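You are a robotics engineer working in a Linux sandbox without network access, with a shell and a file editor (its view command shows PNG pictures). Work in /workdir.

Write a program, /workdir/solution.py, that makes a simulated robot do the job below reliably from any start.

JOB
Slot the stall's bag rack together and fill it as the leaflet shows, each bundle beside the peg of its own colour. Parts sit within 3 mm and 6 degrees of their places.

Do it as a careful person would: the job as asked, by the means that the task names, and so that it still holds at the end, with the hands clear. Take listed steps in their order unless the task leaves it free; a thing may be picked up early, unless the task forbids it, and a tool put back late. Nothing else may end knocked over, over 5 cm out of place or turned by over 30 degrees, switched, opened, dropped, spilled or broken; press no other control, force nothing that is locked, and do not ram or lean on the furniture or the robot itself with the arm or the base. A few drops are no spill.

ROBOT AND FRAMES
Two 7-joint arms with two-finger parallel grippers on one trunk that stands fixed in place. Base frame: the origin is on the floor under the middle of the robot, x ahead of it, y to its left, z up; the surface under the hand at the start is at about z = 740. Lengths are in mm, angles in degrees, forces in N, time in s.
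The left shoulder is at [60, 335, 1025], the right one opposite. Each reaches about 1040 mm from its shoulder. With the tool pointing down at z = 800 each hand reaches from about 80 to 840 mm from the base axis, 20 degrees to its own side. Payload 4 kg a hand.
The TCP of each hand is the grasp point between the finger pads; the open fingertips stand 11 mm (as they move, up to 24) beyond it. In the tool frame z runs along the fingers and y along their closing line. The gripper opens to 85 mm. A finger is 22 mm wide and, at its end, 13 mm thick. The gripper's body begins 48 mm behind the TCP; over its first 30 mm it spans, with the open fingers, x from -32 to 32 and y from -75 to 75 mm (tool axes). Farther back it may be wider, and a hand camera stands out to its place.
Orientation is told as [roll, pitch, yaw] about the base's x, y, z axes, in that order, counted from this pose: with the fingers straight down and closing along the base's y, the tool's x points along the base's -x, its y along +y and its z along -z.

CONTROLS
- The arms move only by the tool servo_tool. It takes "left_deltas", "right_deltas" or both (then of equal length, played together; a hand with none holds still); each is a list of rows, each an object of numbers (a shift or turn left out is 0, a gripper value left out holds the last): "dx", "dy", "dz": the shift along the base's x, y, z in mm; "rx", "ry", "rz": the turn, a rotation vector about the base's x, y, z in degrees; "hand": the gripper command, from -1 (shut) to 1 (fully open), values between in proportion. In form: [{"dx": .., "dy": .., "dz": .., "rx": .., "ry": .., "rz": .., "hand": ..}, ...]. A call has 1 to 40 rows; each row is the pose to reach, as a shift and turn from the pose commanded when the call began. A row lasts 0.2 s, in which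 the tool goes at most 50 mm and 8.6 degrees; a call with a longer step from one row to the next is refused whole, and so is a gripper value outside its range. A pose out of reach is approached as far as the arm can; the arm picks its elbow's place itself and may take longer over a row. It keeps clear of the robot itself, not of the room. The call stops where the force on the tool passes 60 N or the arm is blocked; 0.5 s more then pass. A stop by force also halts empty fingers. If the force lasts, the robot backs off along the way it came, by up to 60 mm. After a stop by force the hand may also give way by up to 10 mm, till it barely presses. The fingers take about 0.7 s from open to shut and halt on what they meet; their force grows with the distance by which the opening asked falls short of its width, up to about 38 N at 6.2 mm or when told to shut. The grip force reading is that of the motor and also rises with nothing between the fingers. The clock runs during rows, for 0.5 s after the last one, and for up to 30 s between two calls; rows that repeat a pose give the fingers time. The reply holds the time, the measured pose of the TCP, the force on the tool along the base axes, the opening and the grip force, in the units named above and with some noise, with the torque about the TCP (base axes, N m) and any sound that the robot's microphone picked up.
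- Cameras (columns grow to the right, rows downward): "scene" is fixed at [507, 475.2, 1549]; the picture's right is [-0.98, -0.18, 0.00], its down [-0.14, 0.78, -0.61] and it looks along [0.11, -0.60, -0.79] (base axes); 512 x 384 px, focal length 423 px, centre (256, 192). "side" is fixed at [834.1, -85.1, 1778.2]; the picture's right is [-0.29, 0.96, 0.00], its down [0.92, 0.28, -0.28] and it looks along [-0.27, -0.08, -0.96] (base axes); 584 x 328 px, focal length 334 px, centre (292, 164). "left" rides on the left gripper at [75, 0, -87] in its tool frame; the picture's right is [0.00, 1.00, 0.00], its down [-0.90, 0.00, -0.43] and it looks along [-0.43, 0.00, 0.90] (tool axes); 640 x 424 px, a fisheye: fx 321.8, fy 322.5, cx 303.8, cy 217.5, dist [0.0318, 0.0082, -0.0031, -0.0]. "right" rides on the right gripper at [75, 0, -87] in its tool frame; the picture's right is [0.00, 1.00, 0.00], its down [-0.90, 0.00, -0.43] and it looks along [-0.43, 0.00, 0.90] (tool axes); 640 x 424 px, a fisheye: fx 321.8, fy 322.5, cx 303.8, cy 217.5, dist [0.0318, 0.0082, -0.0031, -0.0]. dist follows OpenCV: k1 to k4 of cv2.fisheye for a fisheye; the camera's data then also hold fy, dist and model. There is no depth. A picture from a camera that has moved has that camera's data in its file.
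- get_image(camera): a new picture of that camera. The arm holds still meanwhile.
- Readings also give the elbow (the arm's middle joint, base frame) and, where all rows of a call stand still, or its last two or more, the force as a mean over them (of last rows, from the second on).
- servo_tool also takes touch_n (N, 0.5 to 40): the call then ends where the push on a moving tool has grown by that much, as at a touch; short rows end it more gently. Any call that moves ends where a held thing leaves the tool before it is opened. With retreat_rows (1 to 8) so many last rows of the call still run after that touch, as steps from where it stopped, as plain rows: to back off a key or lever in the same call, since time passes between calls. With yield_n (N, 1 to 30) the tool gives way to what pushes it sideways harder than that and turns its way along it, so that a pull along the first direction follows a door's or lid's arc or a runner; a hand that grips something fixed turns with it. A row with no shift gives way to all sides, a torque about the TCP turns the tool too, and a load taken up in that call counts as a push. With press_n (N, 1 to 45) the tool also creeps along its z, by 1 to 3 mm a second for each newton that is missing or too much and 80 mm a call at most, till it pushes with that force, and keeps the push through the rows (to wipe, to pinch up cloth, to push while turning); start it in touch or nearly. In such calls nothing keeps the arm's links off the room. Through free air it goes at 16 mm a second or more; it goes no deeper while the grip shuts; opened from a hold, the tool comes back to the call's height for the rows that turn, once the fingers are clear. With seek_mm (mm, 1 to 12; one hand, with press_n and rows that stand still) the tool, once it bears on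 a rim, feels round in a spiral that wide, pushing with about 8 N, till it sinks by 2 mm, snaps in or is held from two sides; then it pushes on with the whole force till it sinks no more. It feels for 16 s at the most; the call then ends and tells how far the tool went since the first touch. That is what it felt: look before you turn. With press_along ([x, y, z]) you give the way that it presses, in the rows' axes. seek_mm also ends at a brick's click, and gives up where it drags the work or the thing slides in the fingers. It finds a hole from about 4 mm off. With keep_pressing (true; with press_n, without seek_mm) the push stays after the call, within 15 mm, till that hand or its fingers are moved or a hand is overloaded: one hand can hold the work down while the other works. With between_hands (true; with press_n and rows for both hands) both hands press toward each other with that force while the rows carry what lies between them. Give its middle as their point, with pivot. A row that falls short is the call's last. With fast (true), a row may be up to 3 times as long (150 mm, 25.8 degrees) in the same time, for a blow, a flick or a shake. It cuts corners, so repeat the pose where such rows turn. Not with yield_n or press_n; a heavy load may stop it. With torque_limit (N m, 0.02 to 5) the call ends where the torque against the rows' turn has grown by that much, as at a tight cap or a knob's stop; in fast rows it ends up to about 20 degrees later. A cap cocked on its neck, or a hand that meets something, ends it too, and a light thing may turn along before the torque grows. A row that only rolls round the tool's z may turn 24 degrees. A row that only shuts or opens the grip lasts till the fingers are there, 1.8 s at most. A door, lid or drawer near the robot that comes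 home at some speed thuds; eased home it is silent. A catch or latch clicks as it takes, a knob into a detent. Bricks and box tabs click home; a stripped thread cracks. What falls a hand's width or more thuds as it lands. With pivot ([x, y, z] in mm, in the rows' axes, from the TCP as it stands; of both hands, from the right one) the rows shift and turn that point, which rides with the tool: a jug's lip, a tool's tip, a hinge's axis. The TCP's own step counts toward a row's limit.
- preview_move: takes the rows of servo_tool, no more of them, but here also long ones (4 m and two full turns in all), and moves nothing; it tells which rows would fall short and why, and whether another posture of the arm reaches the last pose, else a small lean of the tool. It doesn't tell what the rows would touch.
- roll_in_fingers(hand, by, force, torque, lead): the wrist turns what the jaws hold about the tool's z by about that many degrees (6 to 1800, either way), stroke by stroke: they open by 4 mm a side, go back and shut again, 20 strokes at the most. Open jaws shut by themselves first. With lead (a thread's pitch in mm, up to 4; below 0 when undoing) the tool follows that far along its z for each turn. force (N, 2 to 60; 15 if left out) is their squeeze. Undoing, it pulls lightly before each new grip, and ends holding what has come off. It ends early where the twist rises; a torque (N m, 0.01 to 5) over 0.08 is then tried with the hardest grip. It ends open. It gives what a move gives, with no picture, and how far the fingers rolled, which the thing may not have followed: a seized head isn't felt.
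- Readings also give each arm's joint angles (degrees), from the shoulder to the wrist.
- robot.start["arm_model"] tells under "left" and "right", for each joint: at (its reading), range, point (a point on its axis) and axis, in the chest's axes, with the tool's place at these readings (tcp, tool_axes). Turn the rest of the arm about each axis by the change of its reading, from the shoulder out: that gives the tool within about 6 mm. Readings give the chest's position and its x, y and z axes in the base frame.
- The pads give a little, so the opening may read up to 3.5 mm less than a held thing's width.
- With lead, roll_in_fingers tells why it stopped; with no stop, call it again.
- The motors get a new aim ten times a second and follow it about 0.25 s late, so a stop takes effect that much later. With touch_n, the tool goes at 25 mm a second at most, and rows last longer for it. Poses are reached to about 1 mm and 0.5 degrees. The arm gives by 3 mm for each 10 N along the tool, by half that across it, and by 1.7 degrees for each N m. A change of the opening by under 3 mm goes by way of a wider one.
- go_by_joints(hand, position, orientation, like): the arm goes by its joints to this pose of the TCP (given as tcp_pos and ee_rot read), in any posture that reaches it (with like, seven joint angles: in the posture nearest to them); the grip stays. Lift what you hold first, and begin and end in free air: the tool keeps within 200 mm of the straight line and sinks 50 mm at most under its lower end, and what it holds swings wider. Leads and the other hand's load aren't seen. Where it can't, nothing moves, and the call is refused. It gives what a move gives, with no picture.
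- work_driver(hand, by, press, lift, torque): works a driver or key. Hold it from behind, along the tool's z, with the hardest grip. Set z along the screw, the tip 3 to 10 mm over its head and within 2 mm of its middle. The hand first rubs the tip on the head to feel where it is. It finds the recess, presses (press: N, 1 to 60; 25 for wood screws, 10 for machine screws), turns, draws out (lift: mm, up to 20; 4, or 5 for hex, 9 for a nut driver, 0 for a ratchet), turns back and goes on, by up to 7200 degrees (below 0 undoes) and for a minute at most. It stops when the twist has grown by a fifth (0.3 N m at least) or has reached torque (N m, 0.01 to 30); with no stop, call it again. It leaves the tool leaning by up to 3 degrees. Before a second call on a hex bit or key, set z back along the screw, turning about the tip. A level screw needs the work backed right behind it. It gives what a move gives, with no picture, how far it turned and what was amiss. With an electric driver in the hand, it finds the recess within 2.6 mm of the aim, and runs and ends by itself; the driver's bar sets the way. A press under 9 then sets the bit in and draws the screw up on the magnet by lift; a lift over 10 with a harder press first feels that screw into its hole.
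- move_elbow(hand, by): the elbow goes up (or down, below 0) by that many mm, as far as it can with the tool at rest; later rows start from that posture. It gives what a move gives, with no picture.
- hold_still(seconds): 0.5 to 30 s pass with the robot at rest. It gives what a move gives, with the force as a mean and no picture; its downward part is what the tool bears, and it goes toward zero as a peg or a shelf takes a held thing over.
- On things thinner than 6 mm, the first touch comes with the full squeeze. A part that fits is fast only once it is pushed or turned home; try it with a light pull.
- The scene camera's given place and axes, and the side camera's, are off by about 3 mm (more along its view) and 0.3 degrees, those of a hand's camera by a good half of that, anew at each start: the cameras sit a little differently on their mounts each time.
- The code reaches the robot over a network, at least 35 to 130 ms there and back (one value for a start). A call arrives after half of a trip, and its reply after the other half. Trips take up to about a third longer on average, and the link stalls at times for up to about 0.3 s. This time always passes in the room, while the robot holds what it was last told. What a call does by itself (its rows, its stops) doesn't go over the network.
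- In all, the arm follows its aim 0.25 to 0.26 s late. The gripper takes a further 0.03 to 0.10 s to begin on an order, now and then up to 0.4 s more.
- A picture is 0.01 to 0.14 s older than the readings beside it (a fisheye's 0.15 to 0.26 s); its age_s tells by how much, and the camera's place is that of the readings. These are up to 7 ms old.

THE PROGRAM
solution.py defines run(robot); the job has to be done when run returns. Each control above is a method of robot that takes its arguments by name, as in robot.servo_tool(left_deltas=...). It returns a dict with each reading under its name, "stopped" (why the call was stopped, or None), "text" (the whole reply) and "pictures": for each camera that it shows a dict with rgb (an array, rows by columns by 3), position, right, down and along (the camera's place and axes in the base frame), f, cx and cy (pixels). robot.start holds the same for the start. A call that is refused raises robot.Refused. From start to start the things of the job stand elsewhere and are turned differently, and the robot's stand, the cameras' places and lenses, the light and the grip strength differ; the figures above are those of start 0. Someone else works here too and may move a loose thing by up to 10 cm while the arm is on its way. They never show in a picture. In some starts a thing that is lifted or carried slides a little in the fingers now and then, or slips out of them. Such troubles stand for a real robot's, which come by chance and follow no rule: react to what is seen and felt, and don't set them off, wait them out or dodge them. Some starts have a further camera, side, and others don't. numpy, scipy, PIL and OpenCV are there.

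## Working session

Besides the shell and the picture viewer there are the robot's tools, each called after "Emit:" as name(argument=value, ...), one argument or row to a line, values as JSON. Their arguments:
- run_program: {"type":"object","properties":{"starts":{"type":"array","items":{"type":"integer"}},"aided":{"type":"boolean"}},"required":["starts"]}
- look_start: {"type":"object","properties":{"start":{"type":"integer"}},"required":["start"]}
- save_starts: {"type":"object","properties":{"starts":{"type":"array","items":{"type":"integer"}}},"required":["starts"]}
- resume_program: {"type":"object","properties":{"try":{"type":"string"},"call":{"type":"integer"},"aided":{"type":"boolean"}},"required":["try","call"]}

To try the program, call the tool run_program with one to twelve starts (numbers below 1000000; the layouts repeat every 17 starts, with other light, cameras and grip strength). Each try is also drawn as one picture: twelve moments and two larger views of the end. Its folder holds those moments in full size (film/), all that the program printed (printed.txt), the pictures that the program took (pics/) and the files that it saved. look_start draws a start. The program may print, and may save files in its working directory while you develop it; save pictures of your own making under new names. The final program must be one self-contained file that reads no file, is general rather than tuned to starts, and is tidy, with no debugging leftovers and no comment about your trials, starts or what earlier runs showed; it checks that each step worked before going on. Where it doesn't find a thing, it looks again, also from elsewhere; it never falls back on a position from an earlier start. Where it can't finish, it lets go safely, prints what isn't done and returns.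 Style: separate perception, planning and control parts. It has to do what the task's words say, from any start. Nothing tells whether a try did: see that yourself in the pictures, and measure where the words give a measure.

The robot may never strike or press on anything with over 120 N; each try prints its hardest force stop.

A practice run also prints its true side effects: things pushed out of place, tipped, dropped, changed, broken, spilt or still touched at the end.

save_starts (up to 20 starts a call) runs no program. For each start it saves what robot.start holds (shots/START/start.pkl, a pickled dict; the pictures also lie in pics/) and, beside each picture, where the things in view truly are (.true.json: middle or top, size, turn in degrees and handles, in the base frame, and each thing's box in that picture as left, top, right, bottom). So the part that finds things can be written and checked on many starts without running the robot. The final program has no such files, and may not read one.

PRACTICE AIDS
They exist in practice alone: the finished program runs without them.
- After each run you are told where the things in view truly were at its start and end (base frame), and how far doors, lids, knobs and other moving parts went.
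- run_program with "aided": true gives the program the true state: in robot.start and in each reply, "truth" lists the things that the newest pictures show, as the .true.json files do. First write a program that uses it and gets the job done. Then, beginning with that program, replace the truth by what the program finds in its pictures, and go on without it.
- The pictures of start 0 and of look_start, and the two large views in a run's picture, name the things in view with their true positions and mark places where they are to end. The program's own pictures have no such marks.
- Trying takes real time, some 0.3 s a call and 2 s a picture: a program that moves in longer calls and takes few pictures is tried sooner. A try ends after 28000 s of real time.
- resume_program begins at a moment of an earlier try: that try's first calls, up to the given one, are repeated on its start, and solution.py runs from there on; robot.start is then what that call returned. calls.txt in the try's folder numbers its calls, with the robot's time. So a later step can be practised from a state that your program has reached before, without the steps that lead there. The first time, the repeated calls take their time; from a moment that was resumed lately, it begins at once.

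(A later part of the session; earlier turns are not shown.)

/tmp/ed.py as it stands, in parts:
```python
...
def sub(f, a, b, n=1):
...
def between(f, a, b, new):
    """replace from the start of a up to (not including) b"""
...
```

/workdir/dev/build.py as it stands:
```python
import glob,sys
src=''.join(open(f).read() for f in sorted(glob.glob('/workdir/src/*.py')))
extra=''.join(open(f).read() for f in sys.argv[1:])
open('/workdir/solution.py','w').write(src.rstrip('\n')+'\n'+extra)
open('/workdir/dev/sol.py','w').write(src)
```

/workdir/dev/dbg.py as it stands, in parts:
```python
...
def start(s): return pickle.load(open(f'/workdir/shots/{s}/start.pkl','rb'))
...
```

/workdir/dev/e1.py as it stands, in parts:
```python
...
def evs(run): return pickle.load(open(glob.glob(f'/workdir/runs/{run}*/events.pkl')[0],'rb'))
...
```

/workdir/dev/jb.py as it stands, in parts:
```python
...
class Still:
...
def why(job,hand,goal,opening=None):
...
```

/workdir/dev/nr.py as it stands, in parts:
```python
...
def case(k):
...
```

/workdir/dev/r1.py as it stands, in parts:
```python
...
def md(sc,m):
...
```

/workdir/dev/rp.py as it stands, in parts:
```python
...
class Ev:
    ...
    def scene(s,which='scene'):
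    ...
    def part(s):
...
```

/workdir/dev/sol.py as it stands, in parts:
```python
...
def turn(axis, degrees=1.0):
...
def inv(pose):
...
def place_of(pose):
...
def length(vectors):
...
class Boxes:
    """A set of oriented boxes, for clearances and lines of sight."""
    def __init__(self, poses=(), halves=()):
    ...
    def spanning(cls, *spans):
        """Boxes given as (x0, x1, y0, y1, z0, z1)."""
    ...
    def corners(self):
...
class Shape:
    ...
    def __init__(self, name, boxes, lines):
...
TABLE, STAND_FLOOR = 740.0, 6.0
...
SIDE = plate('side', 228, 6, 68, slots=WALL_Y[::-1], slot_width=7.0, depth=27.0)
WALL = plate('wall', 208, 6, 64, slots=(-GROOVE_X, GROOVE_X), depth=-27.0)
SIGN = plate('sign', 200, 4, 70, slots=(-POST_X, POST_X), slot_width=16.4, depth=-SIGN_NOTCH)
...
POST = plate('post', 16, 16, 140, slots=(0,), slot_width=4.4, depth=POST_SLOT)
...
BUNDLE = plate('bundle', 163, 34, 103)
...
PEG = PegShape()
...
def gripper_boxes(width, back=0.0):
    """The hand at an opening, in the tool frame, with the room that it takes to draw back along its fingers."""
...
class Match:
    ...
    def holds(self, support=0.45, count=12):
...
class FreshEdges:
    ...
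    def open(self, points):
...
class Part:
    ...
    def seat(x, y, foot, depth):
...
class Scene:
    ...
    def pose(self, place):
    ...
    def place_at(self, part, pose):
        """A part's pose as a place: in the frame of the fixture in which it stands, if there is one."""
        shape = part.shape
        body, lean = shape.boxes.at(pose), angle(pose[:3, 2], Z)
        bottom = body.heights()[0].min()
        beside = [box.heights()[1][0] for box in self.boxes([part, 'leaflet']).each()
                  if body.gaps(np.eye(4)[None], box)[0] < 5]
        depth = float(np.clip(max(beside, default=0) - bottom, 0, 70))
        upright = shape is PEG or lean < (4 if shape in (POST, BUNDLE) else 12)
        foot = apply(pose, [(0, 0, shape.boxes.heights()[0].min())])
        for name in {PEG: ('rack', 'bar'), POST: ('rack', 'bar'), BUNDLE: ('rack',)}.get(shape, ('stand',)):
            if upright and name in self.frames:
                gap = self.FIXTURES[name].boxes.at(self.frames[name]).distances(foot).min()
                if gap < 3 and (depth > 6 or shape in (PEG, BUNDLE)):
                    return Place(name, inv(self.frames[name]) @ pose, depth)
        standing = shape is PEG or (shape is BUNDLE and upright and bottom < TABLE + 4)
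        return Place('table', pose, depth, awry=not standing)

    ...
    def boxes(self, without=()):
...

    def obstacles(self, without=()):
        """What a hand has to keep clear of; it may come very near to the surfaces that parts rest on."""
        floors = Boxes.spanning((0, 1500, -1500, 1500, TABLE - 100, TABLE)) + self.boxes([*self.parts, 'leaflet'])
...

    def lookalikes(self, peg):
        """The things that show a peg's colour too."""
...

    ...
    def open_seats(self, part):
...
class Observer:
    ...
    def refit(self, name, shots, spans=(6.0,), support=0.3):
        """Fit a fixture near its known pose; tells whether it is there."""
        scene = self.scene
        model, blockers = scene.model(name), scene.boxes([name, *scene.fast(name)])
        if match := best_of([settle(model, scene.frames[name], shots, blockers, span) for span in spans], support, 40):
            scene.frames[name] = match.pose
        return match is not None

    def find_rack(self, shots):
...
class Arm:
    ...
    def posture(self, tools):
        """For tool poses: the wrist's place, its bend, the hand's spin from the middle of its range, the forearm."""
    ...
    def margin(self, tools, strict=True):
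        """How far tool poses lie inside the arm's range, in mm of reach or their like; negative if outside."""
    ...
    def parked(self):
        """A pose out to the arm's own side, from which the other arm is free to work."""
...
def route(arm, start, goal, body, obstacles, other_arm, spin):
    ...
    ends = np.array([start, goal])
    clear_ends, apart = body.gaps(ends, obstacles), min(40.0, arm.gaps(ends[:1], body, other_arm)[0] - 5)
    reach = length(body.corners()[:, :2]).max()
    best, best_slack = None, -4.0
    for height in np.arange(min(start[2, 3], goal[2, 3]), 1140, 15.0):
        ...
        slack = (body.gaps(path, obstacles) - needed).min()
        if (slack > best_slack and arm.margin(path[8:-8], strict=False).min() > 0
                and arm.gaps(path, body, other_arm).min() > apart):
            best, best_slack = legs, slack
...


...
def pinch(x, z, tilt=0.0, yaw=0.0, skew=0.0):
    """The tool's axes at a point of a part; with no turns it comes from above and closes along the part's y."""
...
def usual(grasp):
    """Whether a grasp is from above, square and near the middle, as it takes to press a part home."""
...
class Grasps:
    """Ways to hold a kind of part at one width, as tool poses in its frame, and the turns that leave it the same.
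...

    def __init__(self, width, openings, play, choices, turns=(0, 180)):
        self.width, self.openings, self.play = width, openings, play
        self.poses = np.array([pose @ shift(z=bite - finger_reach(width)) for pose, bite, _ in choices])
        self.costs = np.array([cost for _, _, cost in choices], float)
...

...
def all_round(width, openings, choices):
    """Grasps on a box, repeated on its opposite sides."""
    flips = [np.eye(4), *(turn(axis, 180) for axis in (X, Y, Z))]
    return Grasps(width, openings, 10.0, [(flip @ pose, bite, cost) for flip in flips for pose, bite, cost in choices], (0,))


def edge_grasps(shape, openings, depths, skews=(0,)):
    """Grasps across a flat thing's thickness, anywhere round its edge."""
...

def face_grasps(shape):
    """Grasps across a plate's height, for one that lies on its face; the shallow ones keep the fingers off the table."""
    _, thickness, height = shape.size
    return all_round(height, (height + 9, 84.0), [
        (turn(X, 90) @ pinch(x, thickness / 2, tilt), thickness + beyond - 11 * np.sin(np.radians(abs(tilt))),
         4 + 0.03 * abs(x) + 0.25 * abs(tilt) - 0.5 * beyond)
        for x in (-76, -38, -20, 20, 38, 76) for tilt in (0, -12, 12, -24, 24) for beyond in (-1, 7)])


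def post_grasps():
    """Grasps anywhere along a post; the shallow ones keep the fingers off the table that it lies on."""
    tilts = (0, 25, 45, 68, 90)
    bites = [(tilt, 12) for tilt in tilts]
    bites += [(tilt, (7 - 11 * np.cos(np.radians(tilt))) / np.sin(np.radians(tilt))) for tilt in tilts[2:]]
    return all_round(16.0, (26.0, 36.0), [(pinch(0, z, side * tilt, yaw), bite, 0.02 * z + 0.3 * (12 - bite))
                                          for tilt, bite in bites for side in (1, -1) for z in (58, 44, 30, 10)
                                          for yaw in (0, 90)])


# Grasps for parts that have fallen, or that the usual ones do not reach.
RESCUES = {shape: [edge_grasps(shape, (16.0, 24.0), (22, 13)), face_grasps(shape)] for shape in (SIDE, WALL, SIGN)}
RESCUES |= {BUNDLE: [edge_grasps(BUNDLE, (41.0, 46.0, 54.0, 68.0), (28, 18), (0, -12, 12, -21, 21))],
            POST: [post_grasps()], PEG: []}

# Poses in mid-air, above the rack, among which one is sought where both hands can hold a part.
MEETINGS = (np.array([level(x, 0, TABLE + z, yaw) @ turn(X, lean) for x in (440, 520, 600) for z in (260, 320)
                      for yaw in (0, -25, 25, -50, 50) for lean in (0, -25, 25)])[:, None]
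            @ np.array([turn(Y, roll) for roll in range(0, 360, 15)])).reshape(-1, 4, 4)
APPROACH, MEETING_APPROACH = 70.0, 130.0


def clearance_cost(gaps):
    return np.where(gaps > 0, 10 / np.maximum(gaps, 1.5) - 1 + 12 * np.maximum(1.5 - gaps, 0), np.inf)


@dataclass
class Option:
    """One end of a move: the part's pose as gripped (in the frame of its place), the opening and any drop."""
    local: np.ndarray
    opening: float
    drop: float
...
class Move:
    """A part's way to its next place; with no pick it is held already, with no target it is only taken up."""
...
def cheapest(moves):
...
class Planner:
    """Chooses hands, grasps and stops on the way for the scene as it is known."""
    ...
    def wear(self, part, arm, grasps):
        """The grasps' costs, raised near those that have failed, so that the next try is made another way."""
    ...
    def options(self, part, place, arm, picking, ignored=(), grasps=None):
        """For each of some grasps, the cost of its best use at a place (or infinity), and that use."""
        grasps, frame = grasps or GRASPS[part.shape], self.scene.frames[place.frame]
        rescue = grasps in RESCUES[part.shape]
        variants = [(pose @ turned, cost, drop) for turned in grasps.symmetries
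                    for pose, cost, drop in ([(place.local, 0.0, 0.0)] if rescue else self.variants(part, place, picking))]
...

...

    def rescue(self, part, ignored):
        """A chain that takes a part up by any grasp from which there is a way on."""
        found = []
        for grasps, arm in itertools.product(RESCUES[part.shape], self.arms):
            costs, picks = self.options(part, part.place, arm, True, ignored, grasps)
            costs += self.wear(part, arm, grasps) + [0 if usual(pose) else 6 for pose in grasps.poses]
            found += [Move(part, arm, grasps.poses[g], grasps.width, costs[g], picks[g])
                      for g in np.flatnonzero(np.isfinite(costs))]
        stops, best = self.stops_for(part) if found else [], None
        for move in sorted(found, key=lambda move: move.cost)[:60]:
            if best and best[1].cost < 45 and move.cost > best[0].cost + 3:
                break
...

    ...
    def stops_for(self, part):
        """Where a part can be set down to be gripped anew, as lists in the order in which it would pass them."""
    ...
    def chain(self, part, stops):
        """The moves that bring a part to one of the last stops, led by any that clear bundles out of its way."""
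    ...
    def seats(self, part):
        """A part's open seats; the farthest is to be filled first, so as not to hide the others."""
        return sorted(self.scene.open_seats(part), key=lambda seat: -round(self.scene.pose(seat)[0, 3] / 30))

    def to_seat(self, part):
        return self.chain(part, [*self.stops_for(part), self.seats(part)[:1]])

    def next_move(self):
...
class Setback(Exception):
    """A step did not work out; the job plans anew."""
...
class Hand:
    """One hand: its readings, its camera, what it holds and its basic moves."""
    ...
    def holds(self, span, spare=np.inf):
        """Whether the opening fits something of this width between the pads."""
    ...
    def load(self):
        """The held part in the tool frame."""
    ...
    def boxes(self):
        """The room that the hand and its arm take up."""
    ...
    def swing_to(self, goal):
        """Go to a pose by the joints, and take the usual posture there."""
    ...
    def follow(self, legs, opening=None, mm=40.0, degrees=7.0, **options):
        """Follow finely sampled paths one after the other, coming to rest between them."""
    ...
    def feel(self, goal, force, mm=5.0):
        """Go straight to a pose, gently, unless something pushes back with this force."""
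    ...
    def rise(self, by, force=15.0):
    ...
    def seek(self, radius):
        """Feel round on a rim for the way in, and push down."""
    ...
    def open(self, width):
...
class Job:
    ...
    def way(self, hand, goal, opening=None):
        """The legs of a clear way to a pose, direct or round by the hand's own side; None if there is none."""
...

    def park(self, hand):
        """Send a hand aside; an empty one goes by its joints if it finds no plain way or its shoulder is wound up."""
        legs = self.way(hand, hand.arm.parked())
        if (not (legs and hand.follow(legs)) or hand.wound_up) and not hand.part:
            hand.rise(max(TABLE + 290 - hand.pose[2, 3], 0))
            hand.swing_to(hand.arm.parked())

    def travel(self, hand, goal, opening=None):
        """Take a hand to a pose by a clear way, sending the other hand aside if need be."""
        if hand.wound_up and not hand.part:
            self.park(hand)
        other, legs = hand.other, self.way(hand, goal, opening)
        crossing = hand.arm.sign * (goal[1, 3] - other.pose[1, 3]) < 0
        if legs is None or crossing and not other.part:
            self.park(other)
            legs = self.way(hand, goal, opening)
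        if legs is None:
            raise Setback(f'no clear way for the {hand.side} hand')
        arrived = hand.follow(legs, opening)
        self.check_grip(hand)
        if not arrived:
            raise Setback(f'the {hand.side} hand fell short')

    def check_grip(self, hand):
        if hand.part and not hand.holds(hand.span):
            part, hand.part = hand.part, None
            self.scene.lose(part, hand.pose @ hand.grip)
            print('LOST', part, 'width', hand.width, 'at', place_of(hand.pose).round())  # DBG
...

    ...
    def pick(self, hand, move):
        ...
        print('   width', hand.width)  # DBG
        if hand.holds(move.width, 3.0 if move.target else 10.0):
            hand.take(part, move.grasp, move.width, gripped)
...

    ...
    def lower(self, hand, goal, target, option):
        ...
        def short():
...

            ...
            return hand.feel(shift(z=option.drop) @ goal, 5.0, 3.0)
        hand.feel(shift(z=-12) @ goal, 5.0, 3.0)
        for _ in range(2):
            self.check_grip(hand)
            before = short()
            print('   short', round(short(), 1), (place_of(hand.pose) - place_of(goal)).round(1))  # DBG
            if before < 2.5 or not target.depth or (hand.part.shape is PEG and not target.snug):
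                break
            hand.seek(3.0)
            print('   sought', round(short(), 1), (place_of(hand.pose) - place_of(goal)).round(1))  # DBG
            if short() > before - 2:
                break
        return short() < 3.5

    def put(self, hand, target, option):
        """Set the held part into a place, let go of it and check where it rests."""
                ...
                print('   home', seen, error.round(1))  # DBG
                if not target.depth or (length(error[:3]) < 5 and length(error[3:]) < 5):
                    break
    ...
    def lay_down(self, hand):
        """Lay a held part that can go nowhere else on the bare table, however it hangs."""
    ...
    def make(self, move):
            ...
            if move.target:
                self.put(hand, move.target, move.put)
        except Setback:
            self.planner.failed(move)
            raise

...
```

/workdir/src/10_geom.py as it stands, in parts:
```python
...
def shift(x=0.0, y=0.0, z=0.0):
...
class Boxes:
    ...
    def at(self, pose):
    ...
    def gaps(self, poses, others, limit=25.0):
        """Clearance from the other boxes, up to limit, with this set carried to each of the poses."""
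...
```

View /workdir/v/a.png

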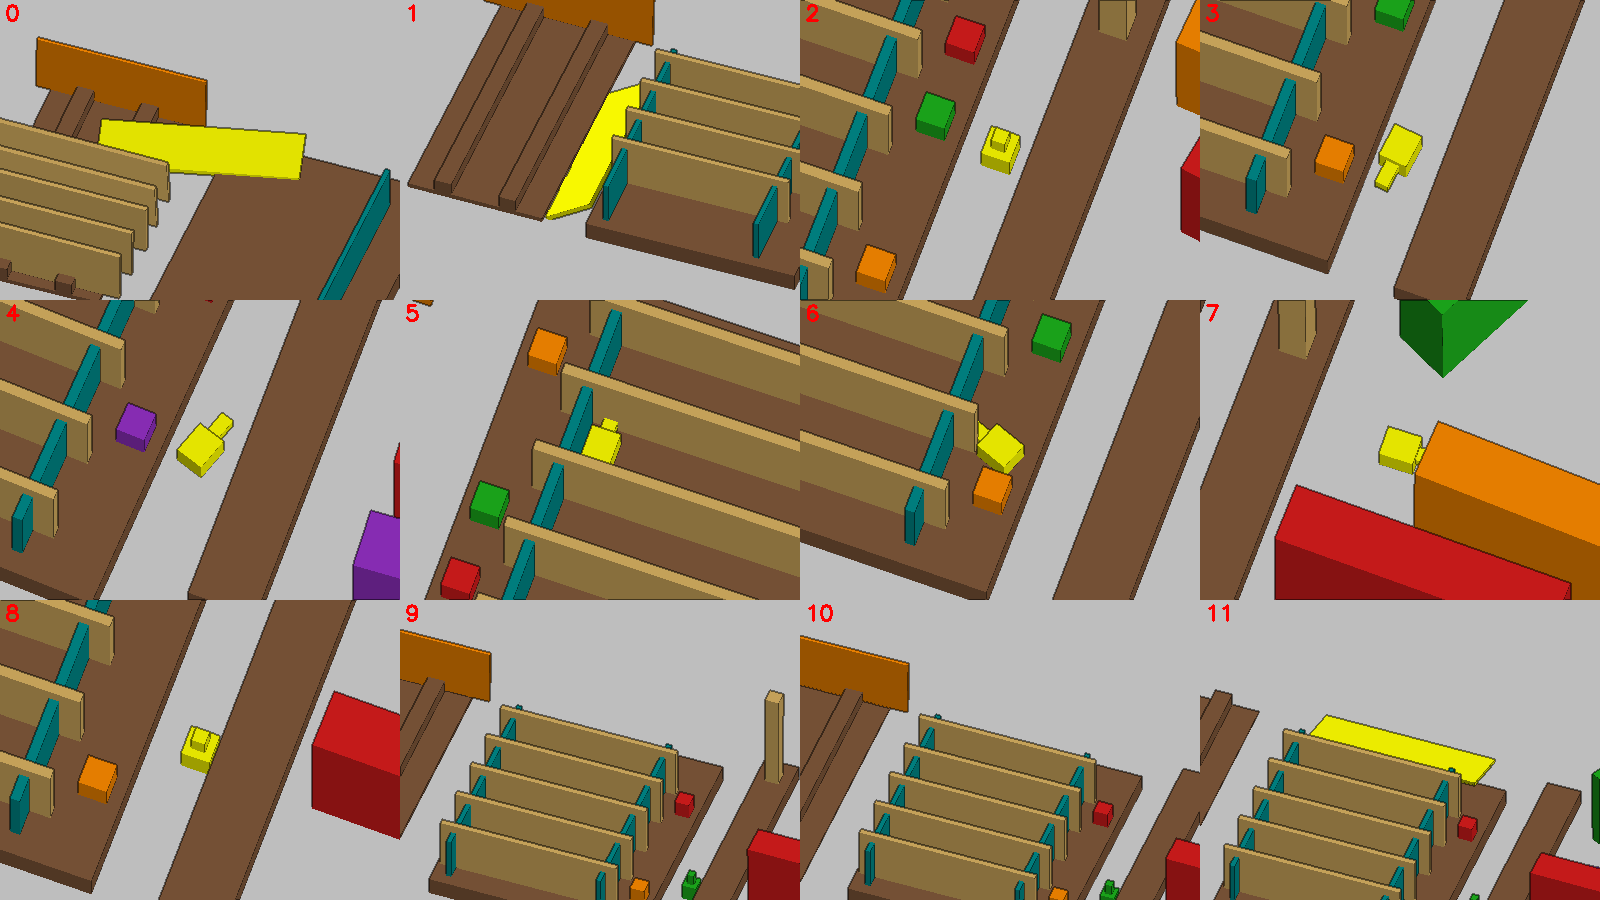

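```bash
cd /workdir/dev; cat > nr2.py <<'E'
from nr import *
from r1 import md,gd
for k in eval(sys.argv[1]):
    sc,arms,p=case(k); pl=Planner(sc,arms); t0=time.time()
    print('==',k,p,'depth',round(p.place.depth))
    for gi,grasps in enumerate(RESCUES[p.shape]):
        tools=sc.pose(p.place)@grasps.poses; others=sc.obstacles([p])
        g0=gripper_boxes(grasps.width).gaps(tools,others,10.); g1=np.max([gripper_boxes(w,APPROACH).gaps(tools,others+p.shape.boxes.at(sc.pose(p.place)),10.) for w in grasps.openings],0)
        up=tools[:,2,2]<.1
        for arm in arms:
            costs,picks=pl.options(p,p.place,arm,True,(),grasps); m=np.minimum(arm.margin(tools),arm.margin(tools@shift(z=-70)))
            print(gi,arm.side,'n',len(tools),'up',up.sum(),'clear',(up&(g0>0)).sum(),(up&(g0>0)&(g1>0)).sum(),'reach',(up&(g0>0)&(g1>0)&(m>1)).sum(),'ok',np.isfinite(costs).sum(),'best gap %.1f'%np.minimum(g0,g1)[up&(m>1)].max(initial=-99))
    print([md(sc,m) for m in pl.rescue(p,()) or []],'%.1f'%(time.time()-t0))
E
OMP_NUM_THREADS=1 python3 nr2.py "[0,1,9,10,11]"; sed -n 60,155p ../src/10_geom.py
```

```text
== 0 side depth 3
0 left n 480 up 480 clear 0 0 reach 0 ok 0 best gap -50.1
0 right n 480 up 480 clear 0 0 reach 0 ok 0 best gap -99.0
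1 left n 240 up 120 clear 0 0 reach 0 ok 0 best gap -0.8
1 right n 240 up 120 clear 0 0 reach 0 ok 0 best gap -0.8
[] 0.8
== 1 wall depth 70
0 left n 480 up 252 clear 0 0 reach 0 ok 0 best gap -99.0
0 right n 480 up 252 clear 0 0 reach 0 ok 0 best gap -23.0
1 left n 240 up 120 clear 0 0 reach 0 ok 0 best gap -15.9
1 right n 240 up 120 clear 0 0 reach 0 ok 0 best gap -99.0
[] 0.8
== 9 post depth 64
0 left n 512 up 400 clear 0 0 reach 0 ok 0 best gap -11.1
0 right n 512 up 400 clear 0 0 reach 0 ok 0 best gap -12.5
[] 0.5
== 10 post depth 2
0 left n 512 up 400 clear 0 0 reach 0 ok 0 best gap -6.4
0 right n 512 up 400 clear 0 0 reach 0 ok 0 best gap -10.3
[] 0.4
== 11 sign depth 37
0 left n 480 up 252 clear 0 0 reach 0 ok 0 best gap -99.0
0 right n 480 up 252 clear 0 0 reach 0 ok 0 best gap -60.5
1 left n 240 up 120 clear 0 0 reach 0 ok 0 best gap -99.0
1 right n 240 up 120 clear 0 0 reach 0 ok 0 best gap -99.0
[] 0.5


def wrap(degrees):
    return (degrees + 180.0) % 360.0 - 180.0


def distance(a, b):
    return float(length(place_of(a) - place_of(b)))


def swing(a, b):
    """The shortest turn that takes direction a to direction b, as a rotation vector."""
    return unit(np.cross(a, b)) * angle(a, b)


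class Boxes:
    """A set of oriented boxes, for clearances and lines of sight."""

    def __init__(self, poses=(), halves=()):
        self.poses = np.reshape(poses, (-1, 4, 4)).astype(float)
        self.halves = np.reshape(halves, (-1, 3)).astype(float)

    @classmethod
    def spanning(cls, *spans):
        """Boxes given as (x0, x1, y0, y1, z0, z1)."""
        spans = np.reshape(spans, (-1, 3, 2))
        return cls([shift(*s.mean(1)) for s in spans], abs(spans[..., 1] - spans[..., 0]) / 2)

    @classmethod
    def bar(cls, a, b, half):
        return cls([shift(*(a + b) / 2) @ turn(swing(Z, b - a))], [(half, half, length(b - a) / 2 + half)])

    def __add__(self, other):
        return Boxes(np.concatenate([self.poses, other.poses]), np.concatenate([self.halves, other.halves]))

    def at(self, pose):
        return Boxes(pose @ self.poses, self.halves)

    def near(self, point, reach):
        keep = self.distances(point[None])[0] < reach
        return Boxes(self.poses[keep], self.halves[keep])

    def grown(self, by):
        return Boxes(self.poses, np.maximum(self.halves + by, 0.05))

    def heights(self):
        """The lowest and the highest z of each box."""
        extent = np.sum(abs(self.poses[:, 2, :3]) * self.halves, 1)
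        return self.poses[:, 2, 3] - extent, self.poses[:, 2, 3] + extent

    def each(self):
        return [Boxes(pose, half) for pose, half in zip(self.poses, self.halves)]

    def corners(self):
        signs = np.array(list(itertools.product((-1, 1), repeat=3)))
        return apply(self.poses, signs * self.halves[:, None]).reshape(-1, 3)

    def local(self, points):
        """Points in every box's own axes: points by boxes by 3."""
        axes = self.poses[:, :3, :3]
        turned = points @ axes.transpose(1, 0, 2).reshape(3, -1)
        return turned.reshape(len(points), len(axes), 3) - np.einsum('bi,bij->bj', place_of(self.poses), axes)

    def distances(self, points):
        return length(np.maximum(abs(self.local(points)) - self.halves, 0))

    def entries(self, eye, points):
        """Where the rays from an eye through points first enter a box, as shares of the way to the points."""
        start = self.local(eye[None])
        ray = self.local(points) - start
        ray = np.where(abs(ray) < 1e-9, 1e-9, ray)
        a, b = (-self.halves - start) / ray, (self.halves - start) / ray
        enter, leave = np.minimum(a, b).max(2), np.maximum(a, b).min(2)
        return np.where((enter < leave) & (enter > 0), enter, np.inf).min(1, initial=np.inf)

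    def hide(self, eye, points):
        """Which of the points cannot be seen from the eye."""
        return self.entries(eye, points) < 1

    def gaps(self, poses, others, limit=25.0):
        """Clearance from the other boxes, up to limit, with this set carried to each of the poses."""
        mine = (poses[:, None] @ self.poses).reshape(-1, 4, 4)
        halves = np.tile(self.halves, (len(poses), 1))
        extent = (abs(mine[:, :3, :3]) @ halves[..., None])[:, None, :, 0] + limit
        extent = extent + (abs(others.poses[:, :3, :3]) @ others.halves[..., None])[..., 0]
        i, j = np.nonzero((abs(place_of(mine)[:, None] - place_of(others.poses)) < extent).all(2))
        axes_a, axes_b = mine[i, :3, :3].transpose(0, 2, 1), others.poses[j, :3, :3].transpose(0, 2, 1)
        crossed = unit(np.cross(axes_a[:, :, None], axes_b[:, None]).reshape(-1, 9, 3) + 1e-7 * axes_a[:, :1])
        axes = np.concatenate([axes_a, axes_b, crossed], 1)
        apart = abs(axes @ (place_of(others.poses[j]) - place_of(mine[i]))[..., None])
        apart -= abs(axes @ mine[i, :3, :3]) @ halves[i, :, None]
        apart -= abs(axes @ others.poses[j, :3, :3]) @ others.halves[j, :, None]
        result = np.full(len(poses), limit)
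        np.minimum.at(result, i // len(self.halves), apart[..., 0].max(1, initial=-1e9))
        return result
```

```bash
cd /workdir/dev; cat jb.py; cat ../src/50_reach.py | sed -n 5,107p
```

```text
from rp import *
class Still:
    class Refused(Exception): pass
    def __init__(s,start): s.start=start
def jobat(run,i):
    """job with hands as read at call i and the scene of the last event before it"""
    evs=[e for e in events(run) if e.i<=i]; log=evs[0].log
    job=Job(Still(log[0][2])); sc=evs[-1].scene('after') if 'after' in evs[-1].e else evs[-1].scene()
    job.scene=sc; job.observer=Observer(sc); job.planner=Planner(sc,[job.left.arm,job.right.arm])
    k=max(j for j in range(i+1) if log[j][0]!='get_image')
    for h in job.hands: h.readings=log[k][2]; h.pose=h.measured()
    try: sc.table=pickle.load(open(f'lay{int(run.split("start")[1])%17}.pkl','rb'))['table']
    except Exception: pass
    for e in evs[::-1]:
        if e.name in('examine','in_hand') and sc.parts[e.e['args'][0][1]].held:
            tool,grip=e.e['args'][1][1],e.e['args'][2][1]; p=sc.parts[e.e['args'][0][1]]
            h=min([h for h in job.hands if h.width<75] or job.hands,key=lambda h:distance(h.pose,tool)); h.part,h.grip,h.span=p,grip,h.width; break
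    return job,log
def why(job,hand,goal,opening=None):
    arm,start,other=hand.arm,hand.pose,hand.other; body=hand.body(opening); obstacles=job.scene.obstacles(); oa=other.boxes()+other.load().at(other.pose)
    ends=np.array([start,goal]); ce,apart=body.gaps(ends,obstacles),min(40.0,arm.gaps(ends[:1],body,oa)[0]-5); reach=length(body.corners()[:,:2]).max()
    print('clear ends',ce,'apart',apart,'goal gap',arm.gaps(ends[1:],body,oa),'margins',arm.margin(ends),'spin',hand.spin)
    for height in np.arange(min(start[2,3],goal[2,3]),1140,45.0):
        a,b=(shift(z=max(height-e[2,3],0))@e for e in ends); across=arm.between(a,b,np.linspace(0,1,41),hand.spin)
        path=np.concatenate([arm.pulled_in(l) for l in (line(start,a,8),across,line(b,goal,8))]); needed=np.full(len(path),24.0)
        for e,c in zip(ends,ce): needed=np.minimum(needed,c-1+0.4*(length(place_of(path-e)[:,:2])+reach*length(path[:,:3,0]-e[:3,0])))
        s=body.gaps(path,obstacles)-needed; m=arm.margin(path[8:-8],strict=False); g=arm.gaps(path,body,oa)
        print(round(height),'slack %.0f@%d margin %.0f@%d gap %.0f@%d'%(s.min(),s.argmin(),m.min(),m.argmin()+8,g.min(),g.argmin()))

class Arm:
    """What one arm can reach, judged with its elbow up."""

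    def __init__(self, side, model, chest):
        joints = np.array(model['point'], float) + chest
        self.side, self.sign = side, 1.0 if side == 'left' else -1.0
        self.shoulder = np.r_[joints[0, :2], joints[1, 2]]
        self.upper, self.fore = length(joints[3] - joints[1]), length(joints[5] - joints[3])
        self.hand = length(np.array(model['tcp']) + chest - joints[5])

    def posture(self, tools):
        """For tool poses: the wrist's place, its bend, the hand's spin from the middle of its range, the forearm."""
        fingers = tools[..., :3, 2]
        wrist = place_of(tools) - self.hand * fingers
        span = np.minimum(length(wrist - self.shoulder), self.upper + self.fore - 1e-3)[..., None]
        out = unit(wrist - self.shoulder)
        up = unit(Z - out * out[..., 2:])
        along = (self.upper ** 2 - self.fore ** 2 + span ** 2) / (2 * span)
        forearm = (span - along) * out - np.sqrt(np.maximum(self.upper ** 2 - along ** 2, 0)) * up
        hinge = -unit(np.cross(forearm, fingers))
        closing = tools[..., :3, 1]
        spin = np.degrees(np.arctan2(np.sum(np.cross(closing, hinge) * fingers, -1), np.sum(closing * hinge, -1)))
        return wrist, angle(forearm, fingers), spin, forearm

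    def margin(self, tools, strict=True):
        """How far tool poses lie inside the arm's range, in mm of reach or their like; negative if outside."""
        wrist, bend, spin, forearm = self.posture(tools)
        span = length(wrist - self.shoulder)
        limits = [self.upper + self.fore - 3 - span, span - 270, 3 * (112 - bend), wrist[..., 0] - 160]
        if strict:
            roll = angle(np.cross(Z, wrist - self.shoulder), np.cross(forearm, tools[..., :3, 2]))
            limits += [3 * (bend - 15), 2 * (145 - abs(spin)), 2 * (90 - roll), wrist[..., 0] - 190,
                       self.sign * wrist[..., 1] + 130]
        return np.min(limits, 0)

    def gaps(self, tools, body, others):
        """Clearance of the hand (a body in the tool frame) and of the forearm from other boxes, up to 80 mm."""
        wrist, _, _, forearm = self.posture(tools)
        along = [others.distances(wrist - share * forearm).min(1) - 50 for share in np.linspace(0, 1, 6)]
        return np.min([body.gaps(tools, others, 80.0), *along], 0)

    def parked(self):
        """A pose out to the arm's own side, from which the other arm is free to work."""
        return level(430, self.shoulder[1] + self.sign * 130, TABLE + 290, 180 + self.sign * 20) @ DOWN

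    def pulled_in(self, tools):
        """Tool poses drawn level toward the shoulder as far as is needed to reach them."""
        out = self.posture(tools)[0] - self.shoulder
        limit = np.sqrt(np.maximum((self.upper + self.fore - 3.5) ** 2 - out[..., 2] ** 2, 0))
        tools = tools.copy()
        tools[..., :2, 3] -= unit(out[..., :2]) * np.maximum(length(out[..., :2]) - limit, 0)[..., None]
        return tools

    def yaw_and_lean(self, tool, spin=None):
        """A tool pose as a yaw, counted on through the last joint's range, and a lean from the vertical."""
        lean = swing(-Z, tool[:3, 2])
        yaw = yaw_of(turn(-lean) @ tool @ DOWN)
        wrist, _, usual, _ = self.posture(tool)
        out = wrist - self.shoulder
        near = 180 + np.degrees(np.arctan2(out[1], out[0])) + (usual if spin is None else spin)
        return near + wrap(yaw - near), lean

    def between(self, start, goal, shares, spin=None):
        """Tool poses on the way from start to goal, turning the way round that the last joint allows."""
        (yaw0, lean0), (yaw1, lean1) = self.yaw_and_lean(start, spin), self.yaw_and_lean(goal)
        if angle(start[:3, 1], goal[:3, 1]) < 12 and spin is None:
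            yaw1 = yaw0 + wrap(yaw1 - yaw0)
        shares = np.asarray(shares, float)[:, None]
        turns = (Rotation.from_rotvec(lean0 + shares * (lean1 - lean0), degrees=True)
                 * Rotation.from_rotvec((yaw0 + shares * (yaw1 - yaw0)) * Z, degrees=True))
        poses = np.tile(np.eye(4), (len(shares), 1, 1))
        poses[:, :3, :3] = turns.as_matrix() @ DOWN[:3, :3]
        poses[:, :3, 3] = place_of(start) + shares * (place_of(goal) - place_of(start))
        return poses


def line(start, goal, count=12):
    """Poses on the straight way from start to goal."""
    return np.array([start @ twist(share * untwist(inv(start) @ goal)) for share in np.linspace(0, 1, count)])


def turned_between(poses):
    steps = poses[1:, :3, :3] @ poses[:-1, :3, :3].transpose(0, 2, 1)
    return np.degrees(Rotation.from_matrix(steps).magnitude())


def resample(poses, mm, degrees):
    """Rows along a finely sampled path, none longer than mm or degrees, eased in and out."""
    effort = np.maximum(length(np.diff(place_of(poses), axis=0)) / mm, turned_between(poses) / degrees)
    effort = np.r_[0, np.cumsum(effort + 1e-9)]
    total = effort[-1]
    if total <= 2.5:
        marks = np.linspace(0, total, int(np.ceil(total)) + 1)[1:]
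    else:
        marks = np.r_[np.linspace(0.5, total - 0.5, int(np.ceil(total - 1)) + 1), total]
    rows = []
    for mark in marks:
        i = int(np.clip(np.searchsorted(effort, mark), 1, len(effort) - 1))
        share = (mark - effort[i - 1]) / (effort[i] - effort[i - 1])
        rows.append(poses[i - 1] @ twist(share * untwist(inv(poses[i - 1]) @ poses[i])))
    return np.array(rows)
```

```bash
cd /workdir/dev; cat > /tmp/t1.py <<'E'
import sys; sys.path.insert(0,'/workdir/dev')
from nr import *
from jb import *
es=[e for e in evs('017_start64') if e['name']=='examine' and e['i'] in (833,837)]
st=pickle.load(open('/workdir/shots/13/start.pkl','rb'))
for e in es[-1:]:
    job=Job(Still(st)); sc=Ev(None,e,'').scene(); job.scene=sc
    tool,grip=e['args'][1][1],e['args'][2][1]; sh=e['args'][3][1]
    h=job.left; h.pose=tool; h.grip=grip; h.part=sc.parts[e['args'][0][1]]
    print(place_of(tool).round(),tool[:3,:3].round(2),h.arm.posture(tool)[1:3],h.arm.margin(tool),h.arm.margin(tool,False),len(sh))
    job.right.pose=job.right.arm.parked()
    Hand.spin=property(lambda s:s.arm.posture(s.pose)[2]); Hand.width=34.
    why(job,h,h.arm.parked())
E
OMP_NUM_THREADS=1 python3 /tmp/t1.py; grep -E "^ ?8(2[6-9]|3[0-8])" ../runs/017_start64/calls.txt | cut -c1-200
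```

```text
826 1734.8 s servo_tool
827 1736.2 s servo_tool
828 1737.6 s servo_tool
829 1741.8 s servo_tool
830 1746.9 s servo_tool
831 1752.1 s servo_tool
832 1752.3 s get_image
833 1752.5 s get_image
834 1756.8 s servo_tool
835 1760.5 s servo_tool
836 1760.6 s get_image
837 1760.8 s get_image
838 1764.6 s servo_toolTraceback (most recent call last):
  File "/tmp/t1.py", line 7, in <module>
    job=Job(Still(st)); sc=Ev(None,e,'').scene(); job.scene=sc
  File "/workdir/dev/sol.py", line 2164, in __init__
    self.hands = self.left, self.right = Hand(robot, 'left'), Hand(robot, 'right')
                                         ~~~~^^^^^^^^^^^^^^^
  File "/workdir/dev/sol.py", line 2024, in __init__
    self.arm = Arm(side, robot.start['arm_model'][side], np.array(robot.start['chest position']))
                         ~~~~~~~~~~~^^^^^^^^^^^^^
KeyError: 'arm_model'
```

```bash
cd /workdir/dev; sed -i "s|^for e in es\[-1:\]|st['arm_model']=eval(open('arm_model0.txt').read())\nfor e in es[-1:]|" /tmp/t1.py; OMP_NUM_THREADS=1 python3 /tmp/t1.py
```

```text
[ 575.  -39. 1045.] [[-0.16  0.93 -0.32]
 [ 0.95  0.05 -0.32]
 [-0.28 -0.35 -0.89]] (np.float64(115.61759303309798), np.float64(130.94696214706252)) -10.852779099293926 -10.852779099293926 2
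clear ends [25. 25.] apart 40.0 goal gap [80.] margins [-10.85 119.42] spin 130.94696214706252
1030 slack 1@0 margin -8@8 gap 80@0
1075 slack 1@0 margin -16@9 gap 80@0
1120 slack 1@0 margin -29@12 gap 80@0
```

```bash
cd /workdir/dev; cp -r ../src src_bak3; cat ed.py; cat > /tmp/p1.py <<'E'
from ed import *
sub('55_plan', """    reach = length(body.corners()[:, :2]).max()
""", """    reach, strain = length(body.corners()[:, :2]).max(), min(0.0, arm.margin(start, strict=False) - 1)
""")
sub('55_plan', "strict=False).min() > 0\n                and", "strict=False).min() > strain\n                and")
sub('55_plan', """    def __init__(self, width, openings, play, choices, turns=(0, 180)):
        self.width, self.openings, self.play = width, openings, play
""", """    def __init__(self, width, openings, play, choices, turns=(0, 180), rescue=False):
        self.width, self.openings, self.play, self.rescue = width, openings, play, rescue
""")
sub('55_plan', """    return Grasps(width, openings, 10.0, [(flip @ pose, bite, cost) for flip in flips for pose, bite, cost in choices], (0,))
""", """    choices = [(flip @ pose, bite, cost) for flip in flips for pose, bite, cost in choices]
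    return Grasps(width, openings, 10.0, choices, (0,), rescue=True)
""")
between('55_plan', 'def face_grasps', '# Poses in mid-air, above', '''def face_grasps(shape):
    """Grasps across a plate's height, for one that lies on its face; the shallow ones keep the fingers off the table."""
    _, thickness, height = shape.size
    return all_round(height, (height + 9, 84.0), [
        (turn(X, 90) @ pinch(x, thickness / 2, tilt, skew=skew),
         thickness + beyond - 11 * np.sin(np.radians(abs(tilt))) + height / 2 * np.sin(np.radians(abs(skew))),
         4 + 0.03 * abs(x) + 0.25 * abs(tilt) + 0.4 * abs(skew) - 0.5 * beyond)
        for x in (-88, -76, -38, -20, 20, 38, 76, 88) for beyond in (-1, 7)
        for tilt, skew in ((0, 0), (-12, 0), (12, 0), (-24, 0), (24, 0), (0, -12), (0, 12))])


def post_grasps():
    """Grasps anywhere along a post; the shallow ones keep the fingers off the table that it lies on."""
    tilts = (0, 25, 45, 68, 90)
    bites = [(tilt, 0, 12) for tilt in tilts] + [(90, roll, 3) for roll in (-25, -12, 12, 25)]
    bites += [(tilt, 0, (7 - 11 * np.cos(np.radians(tilt))) / np.sin(np.radians(tilt))) for tilt in tilts[2:]]
    return all_round(16.0, (26.0, 36.0), [
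        (pinch(0, z, side * tilt, yaw + roll), bite, 0.02 * abs(z - 30) + 0.3 * (12 - bite) + 0.2 * abs(roll))
        for tilt, roll, bite in bites for side in (1, -1) for z in (66, 58, 44, 30, 10) for yaw in (0, 90)])


def snatches(peg):
    """Grasps from above on a peg at a pose, with the fingers turned any way; as they shut they turn it to suit them."""
    axis, choices = peg[:3, 2], {}
    for yaw, (tilt, skew), aside, bite in itertools.product(
            range(0, 360, 15), ((0, 0), (-15, 0), (15, 0), (-30, 0), (30, 0), (0, -15), (0, 15)), (0, -5, 5), (7, 2)):
        tool = shift(*place_of(peg)) @ turn(Z, yaw) @ pinch(aside, 0, tilt, skew=skew)
        along = tool[:3, 1] @ axis
        across = np.sqrt(max(1 - along ** 2, 0))
        ends = np.outer((1, -1), (PEG.HALF * abs(along) + PEG.RADIUS * across, PEG.STEM_RADIUS * across)) + (0, PEG.TIP * along)
        cost = np.ptp(ends) / 5 + (abs(tilt) + 2 * abs(skew)) / 15 + abs(aside) / 3 + (7 - bite) / 2
        choices.setdefault(4 * round(np.ptp(ends) / 4) + 8.0, []).append(
            (inv(peg) @ tool @ shift(y=(ends.max() + ends.min()) / 2), bite, cost))
    return [Grasps(2 * PEG.STEM_RADIUS, (opening,), 10.0, some, (0,), rescue=True) for opening, some in choices.items()]


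# Grasps for parts that have fallen, or that the usual ones do not reach.
RESCUES = {shape: [edge_grasps(shape, (16.0, 24.0), (22, 13)), face_grasps(shape)] for shape in (SIDE, WALL, SIGN)}
RESCUES |= {BUNDLE: [edge_grasps(BUNDLE, (41.0, 46.0, 54.0, 68.0), (28, 18), (0, -12, 12, -21, 21))],
            POST: [post_grasps()]}

''')
sub('55_plan', "        rescue = grasps in RESCUES[part.shape]\n", "        rescue = grasps.rescue\n")
between('55_plan', '    def rescue(self', '        stops, best = self.stops_for', '''    def rescue(self, part, ignored):
        """A chain that takes a part up by any grasp from which there is a way on; a peg is then just laid down."""
        found, peg = [], part.shape is PEG
        for grasps, arm in itertools.product(snatches(self.scene.pose(part.place)) if peg else RESCUES[part.shape], self.arms):
            costs, picks = self.options(part, part.place, arm, True, ignored, grasps)
            costs += self.wear(part, arm, grasps) + [100 if peg else 0 if usual(pose) else 6 for pose in grasps.poses]
            found += [Move(part, arm, grasps.poses[g], grasps.width, costs[g], picks[g])
                      for g in np.flatnonzero(np.isfinite(costs))]
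        if peg:
            return found and [cheapest(found)] or None
''')
sub('55_plan', """        return sorted(self.scene.open_seats(part), key=lambda seat: -round(self.scene.pose(seat)[0, 3] / 30))
""", """        scene = self.scene
        strays = scene.boxes([part, *scene.FIXTURES, *(other for other in scene.parts if other.seat)])
        seats = [seat for seat in scene.open_seats(part)
                 if part.shape.boxes.gaps(shift(z=seat.depth / 2)[None] @ scene.pose(seat), strays)[0] > -2]
        return sorted(seats, key=lambda seat: -round(scene.pose(seat)[0, 3] / 30))
""")
sub('55_plan', '''"""A part's open seats; the farthest is to be filled first, so as not to hide the others."""''', '''"""A part's open seats that nothing lies on; the farthest is to be filled first, so as not to hide the others."""''')
sub('55_plan', """        return self.chain(part, [*self.stops_for(part), self.seats(part)[:1]])
""", """        seats = self.seats(part)
        return self.chain(part, [*self.stops_for(part), seats[:1]]) if seats else None
""")
sub('40_scene', """        shape = part.shape
        body, lean =""", """        shape = part.shape
        lifted = np.array([shift(z=z) @ pose for z in np.arange(0, 3.1, 0.5)])
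        pose = lifted[np.argmax(shape.boxes.gaps(lifted, self.floors()) > -0.3)]
        body, lean =""")
between('40_scene', '    def obstacles(', '    def lookalikes', '''    def floors(self):
        return Boxes.spanning((0, 1500, -1500, 1500, TABLE - 100, TABLE)) + self.boxes([*self.parts, 'leaflet'])

    def obstacles(self, without=()):
        """What a hand has to keep clear of; it may come very near to the surfaces that parts rest on."""
        return self.floors().at(shift(z=-1.5)) + self.boxes([*without, 'rack', 'bar', 'stand'])

''')
between('70_job', '    def park(', '    def check_grip', '''    def park(self, hand):
        """Send a hand aside; it goes by its joints if it finds no plain way, or if it is empty and its shoulder wound up."""
        legs = self.way(hand, hand.arm.parked())
        if not (legs and hand.follow(legs)) or (hand.wound_up and not hand.part):
            hand.rise(max(TABLE + 290 - hand.pose[2, 3], 0))
            hand.swing_to(hand.arm.parked())

    def travel(self, hand, goal, opening=None):
        """Take a hand to a pose by a clear way, sending the other hand aside if need be."""
        if hand.wound_up and not hand.part:
            self.park(hand)
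        other, legs = hand.other, self.way(hand, goal, opening)
        crossing = hand.arm.sign * (goal[1, 3] - other.pose[1, 3]) < 0
        if legs is None or crossing and not other.part:
            self.park(other)
            legs = self.way(hand, goal, opening)
        if legs is None and not self.way(hand, hand.arm.parked()):
            self.park(hand)
            legs = self.way(hand, goal, opening)
        if legs is None:
            raise Setback(f'no clear way for the {hand.side} hand')
        arrived = hand.follow(legs, opening)
        self.check_grip(hand)
        if not arrived:
            raise Setback(f'the {hand.side} hand fell short')

''')
sub('70_job', "hand.holds(move.width, 3.0 if move.target else 10.0):", "hand.holds(move.width, 3.0 if move.target else 30.0 if part.shape is PEG else 10.0):")
sub('70_job', """                self.put(hand, move.target, move.put)
        except""", """                self.put(hand, move.target, move.put)
            elif move.part.shape is PEG:
                self.lay_down(hand)
        except""")
between('70_job', "        hand.feel(shift(z=-12) @ goal, 5.0, 3.0)\n", "    def put(", '''        hand.feel(shift(z=-12) @ goal, 5.0, 3.0)
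        for _ in range(2):
            self.check_grip(hand)
            before = short()
            print('   short', round(short(), 1), (place_of(hand.pose) - place_of(goal)).round(1))  # DBG
            if before < 2.5 or not target.depth or (hand.part.shape is PEG and not target.snug):
                break
            hand.seek(3.0)
            print('   sought', round(short(), 1), (place_of(hand.pose) - place_of(goal)).round(1))  # DBG
            if short() > before - 2:
                break
        return short() < 6.5

''')
sub('70_job', "(length(error[:3]) < 5 and length(error[3:]) < 5)", "(length(error[:2]) < 5 and abs(error[2]) < 6.5 and length(error[3:]) < 5)")
E
PYTHONPATH=. python3 /tmp/p1.py; python3 build.py; OMP_NUM_THREADS=1 python3 - <<'E'
from nr import *
from r1 import md
for k in range(12):
    sc,arms,p=case(k); pl=Planner(sc,arms); t0=time.time(); p.place=sc.place_at(p,sc.pose(p.place))
    print(k,[md(sc,m) for m in pl.chain(p,pl.stops_for(p)) or []],'%.1f'%(time.time()-t0))
E
```

```text
import sys
def sub(f, a, b, n=1):
    p='/workdir/src/'+f; s=open(p).read()
    assert s.count(a)>=1, (f, a)
    assert n!=1 or s.count(a)==1, ('many', f, a)
    open(p,'w').write(s.replace(a,b))
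def between(f, a, b, new):
    """replace from the start of a up to (not including) b"""
    p='/workdir/src/'+f; s=open(p).read()
    i=s.index(a); j=s.index(b,i+1) if b else len(s)
    open(p,'w').write(s[:i]+new+s[j:])
0 [] 0.1
1 [] 0.1
2 [] 1.6
3 [] 1.0
4 [] 0.9
5 [] 1.1
6 [] 0.8
7 [] 3.3
8 [] 0.9
9 [] 0.0
10 [] 0.1
11 [] 0.1Traceback (most recent call last):
  File "/tmp/p1.py", line 2, in <module>
    sub('55_plan', """    reach = length(body.corners()[:, :2]).max()
    ~~~^^^^^^^^^^^^^^^^^^^^^^^^^^^^^^^^^^^^^^^^^^^^^^^^^^^^^^^^^^^^^^
    """, """    reach, strain = length(body.corners()[:, :2]).max(), min(0.0, arm.margin(start, strict=False) - 1)
    ^^^^^^^^^^^^^^^^^^^^^^^^^^^^^^^^^^^^^^^^^^^^^^^^^^^^^^^^^^^^^^^^^^^^^^^^^^^^^^^^^^^^^^^^^^^^^^^^^^^^^^^^^^^^^^
    """)
    ^^^^
  File "/tmp/ed.py", line 3, in sub
    p='/workdir/src/'+f; s=open(p).read()
                           ~~~~^^^
FileNotFoundError: [Errno 2] No such file or directory: '/workdir/src/55_plan'
```

```bash
cd /workdir/dev; sed -i "s|p='/workdir/src/'+f;|p='/workdir/src/'+f.removesuffix('.py')+'.py';|" ed.py; cp ed.py /tmp/ed.py; python3 /tmp/p1.py; python3 build.py; cat > nr3.py <<'E'
from nr import *
from r1 import md
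for k in eval(sys.argv[1]):
    sc,arms,p=case(k); pl=Planner(sc,arms); t0=time.time(); p.place=sc.place_at(p,sc.pose(p.place))
    print(k,[md(sc,m) for m in pl.chain(p,pl.stops_for(p)) or []],'%.1f'%(time.time()-t0))
E
OMP_NUM_THREADS=1 python3 nr3.py "range(12)"
```

```text
0 ['side right w68 c18 pad[76  0  0] z[ 0.  1. -0.] y[0. 0. 1.] lean 2 o84', 'side left w6 c26 pad[-24   0   8] z[ 0.  0. -1.] y[0. 1. 0.] OFFER [ 474.  -32. 1022.] z[ 0.5  0.2 -0.9] take z[-0.3 -0.9 -0.3] -> rack[-88.   0.  20.]'] 3.8
1 [] 0.1
2 ['purple peg right w8 c106 pad[ 0  0 -3] z[0. 0. 1.] y[ 1.  0. -0.] lean 0 o28'] 2.5
3 ['purple peg right w8 c113 pad[-3 -6 -6] z[1. 0. 0.] y[-0.   0.1  1. ] lean 0 o44'] 0.9
4 ['orange peg right w8 c110 pad[-3 -2 -5] z[ 1. -0. -0.] y[0.  0.3 0.9] lean 0 o44'] 0.9
5 [] 1.2
6 [] 0.8
7 ['orange bundle right w34 c4 pad[41  0 32] z[-0.2  0.  -1. ] y[0. 1. 0.] lean 12 o46 -> table[ 690. -530.  792.]', 'purple peg right w8 c109 pad[-3  0 -7] z[ 1.  0. -0.] y[-0.  0. -1.] lean 0 o44'] 5.7
8 ['green peg right w8 c109 pad[ 0  5 -3] z[0. 0. 1.] y[ 1.  0. -0.] lean 0 o28'] 1.8
9 [] 0.1
10 [] 0.1
11 [] 0.1
```

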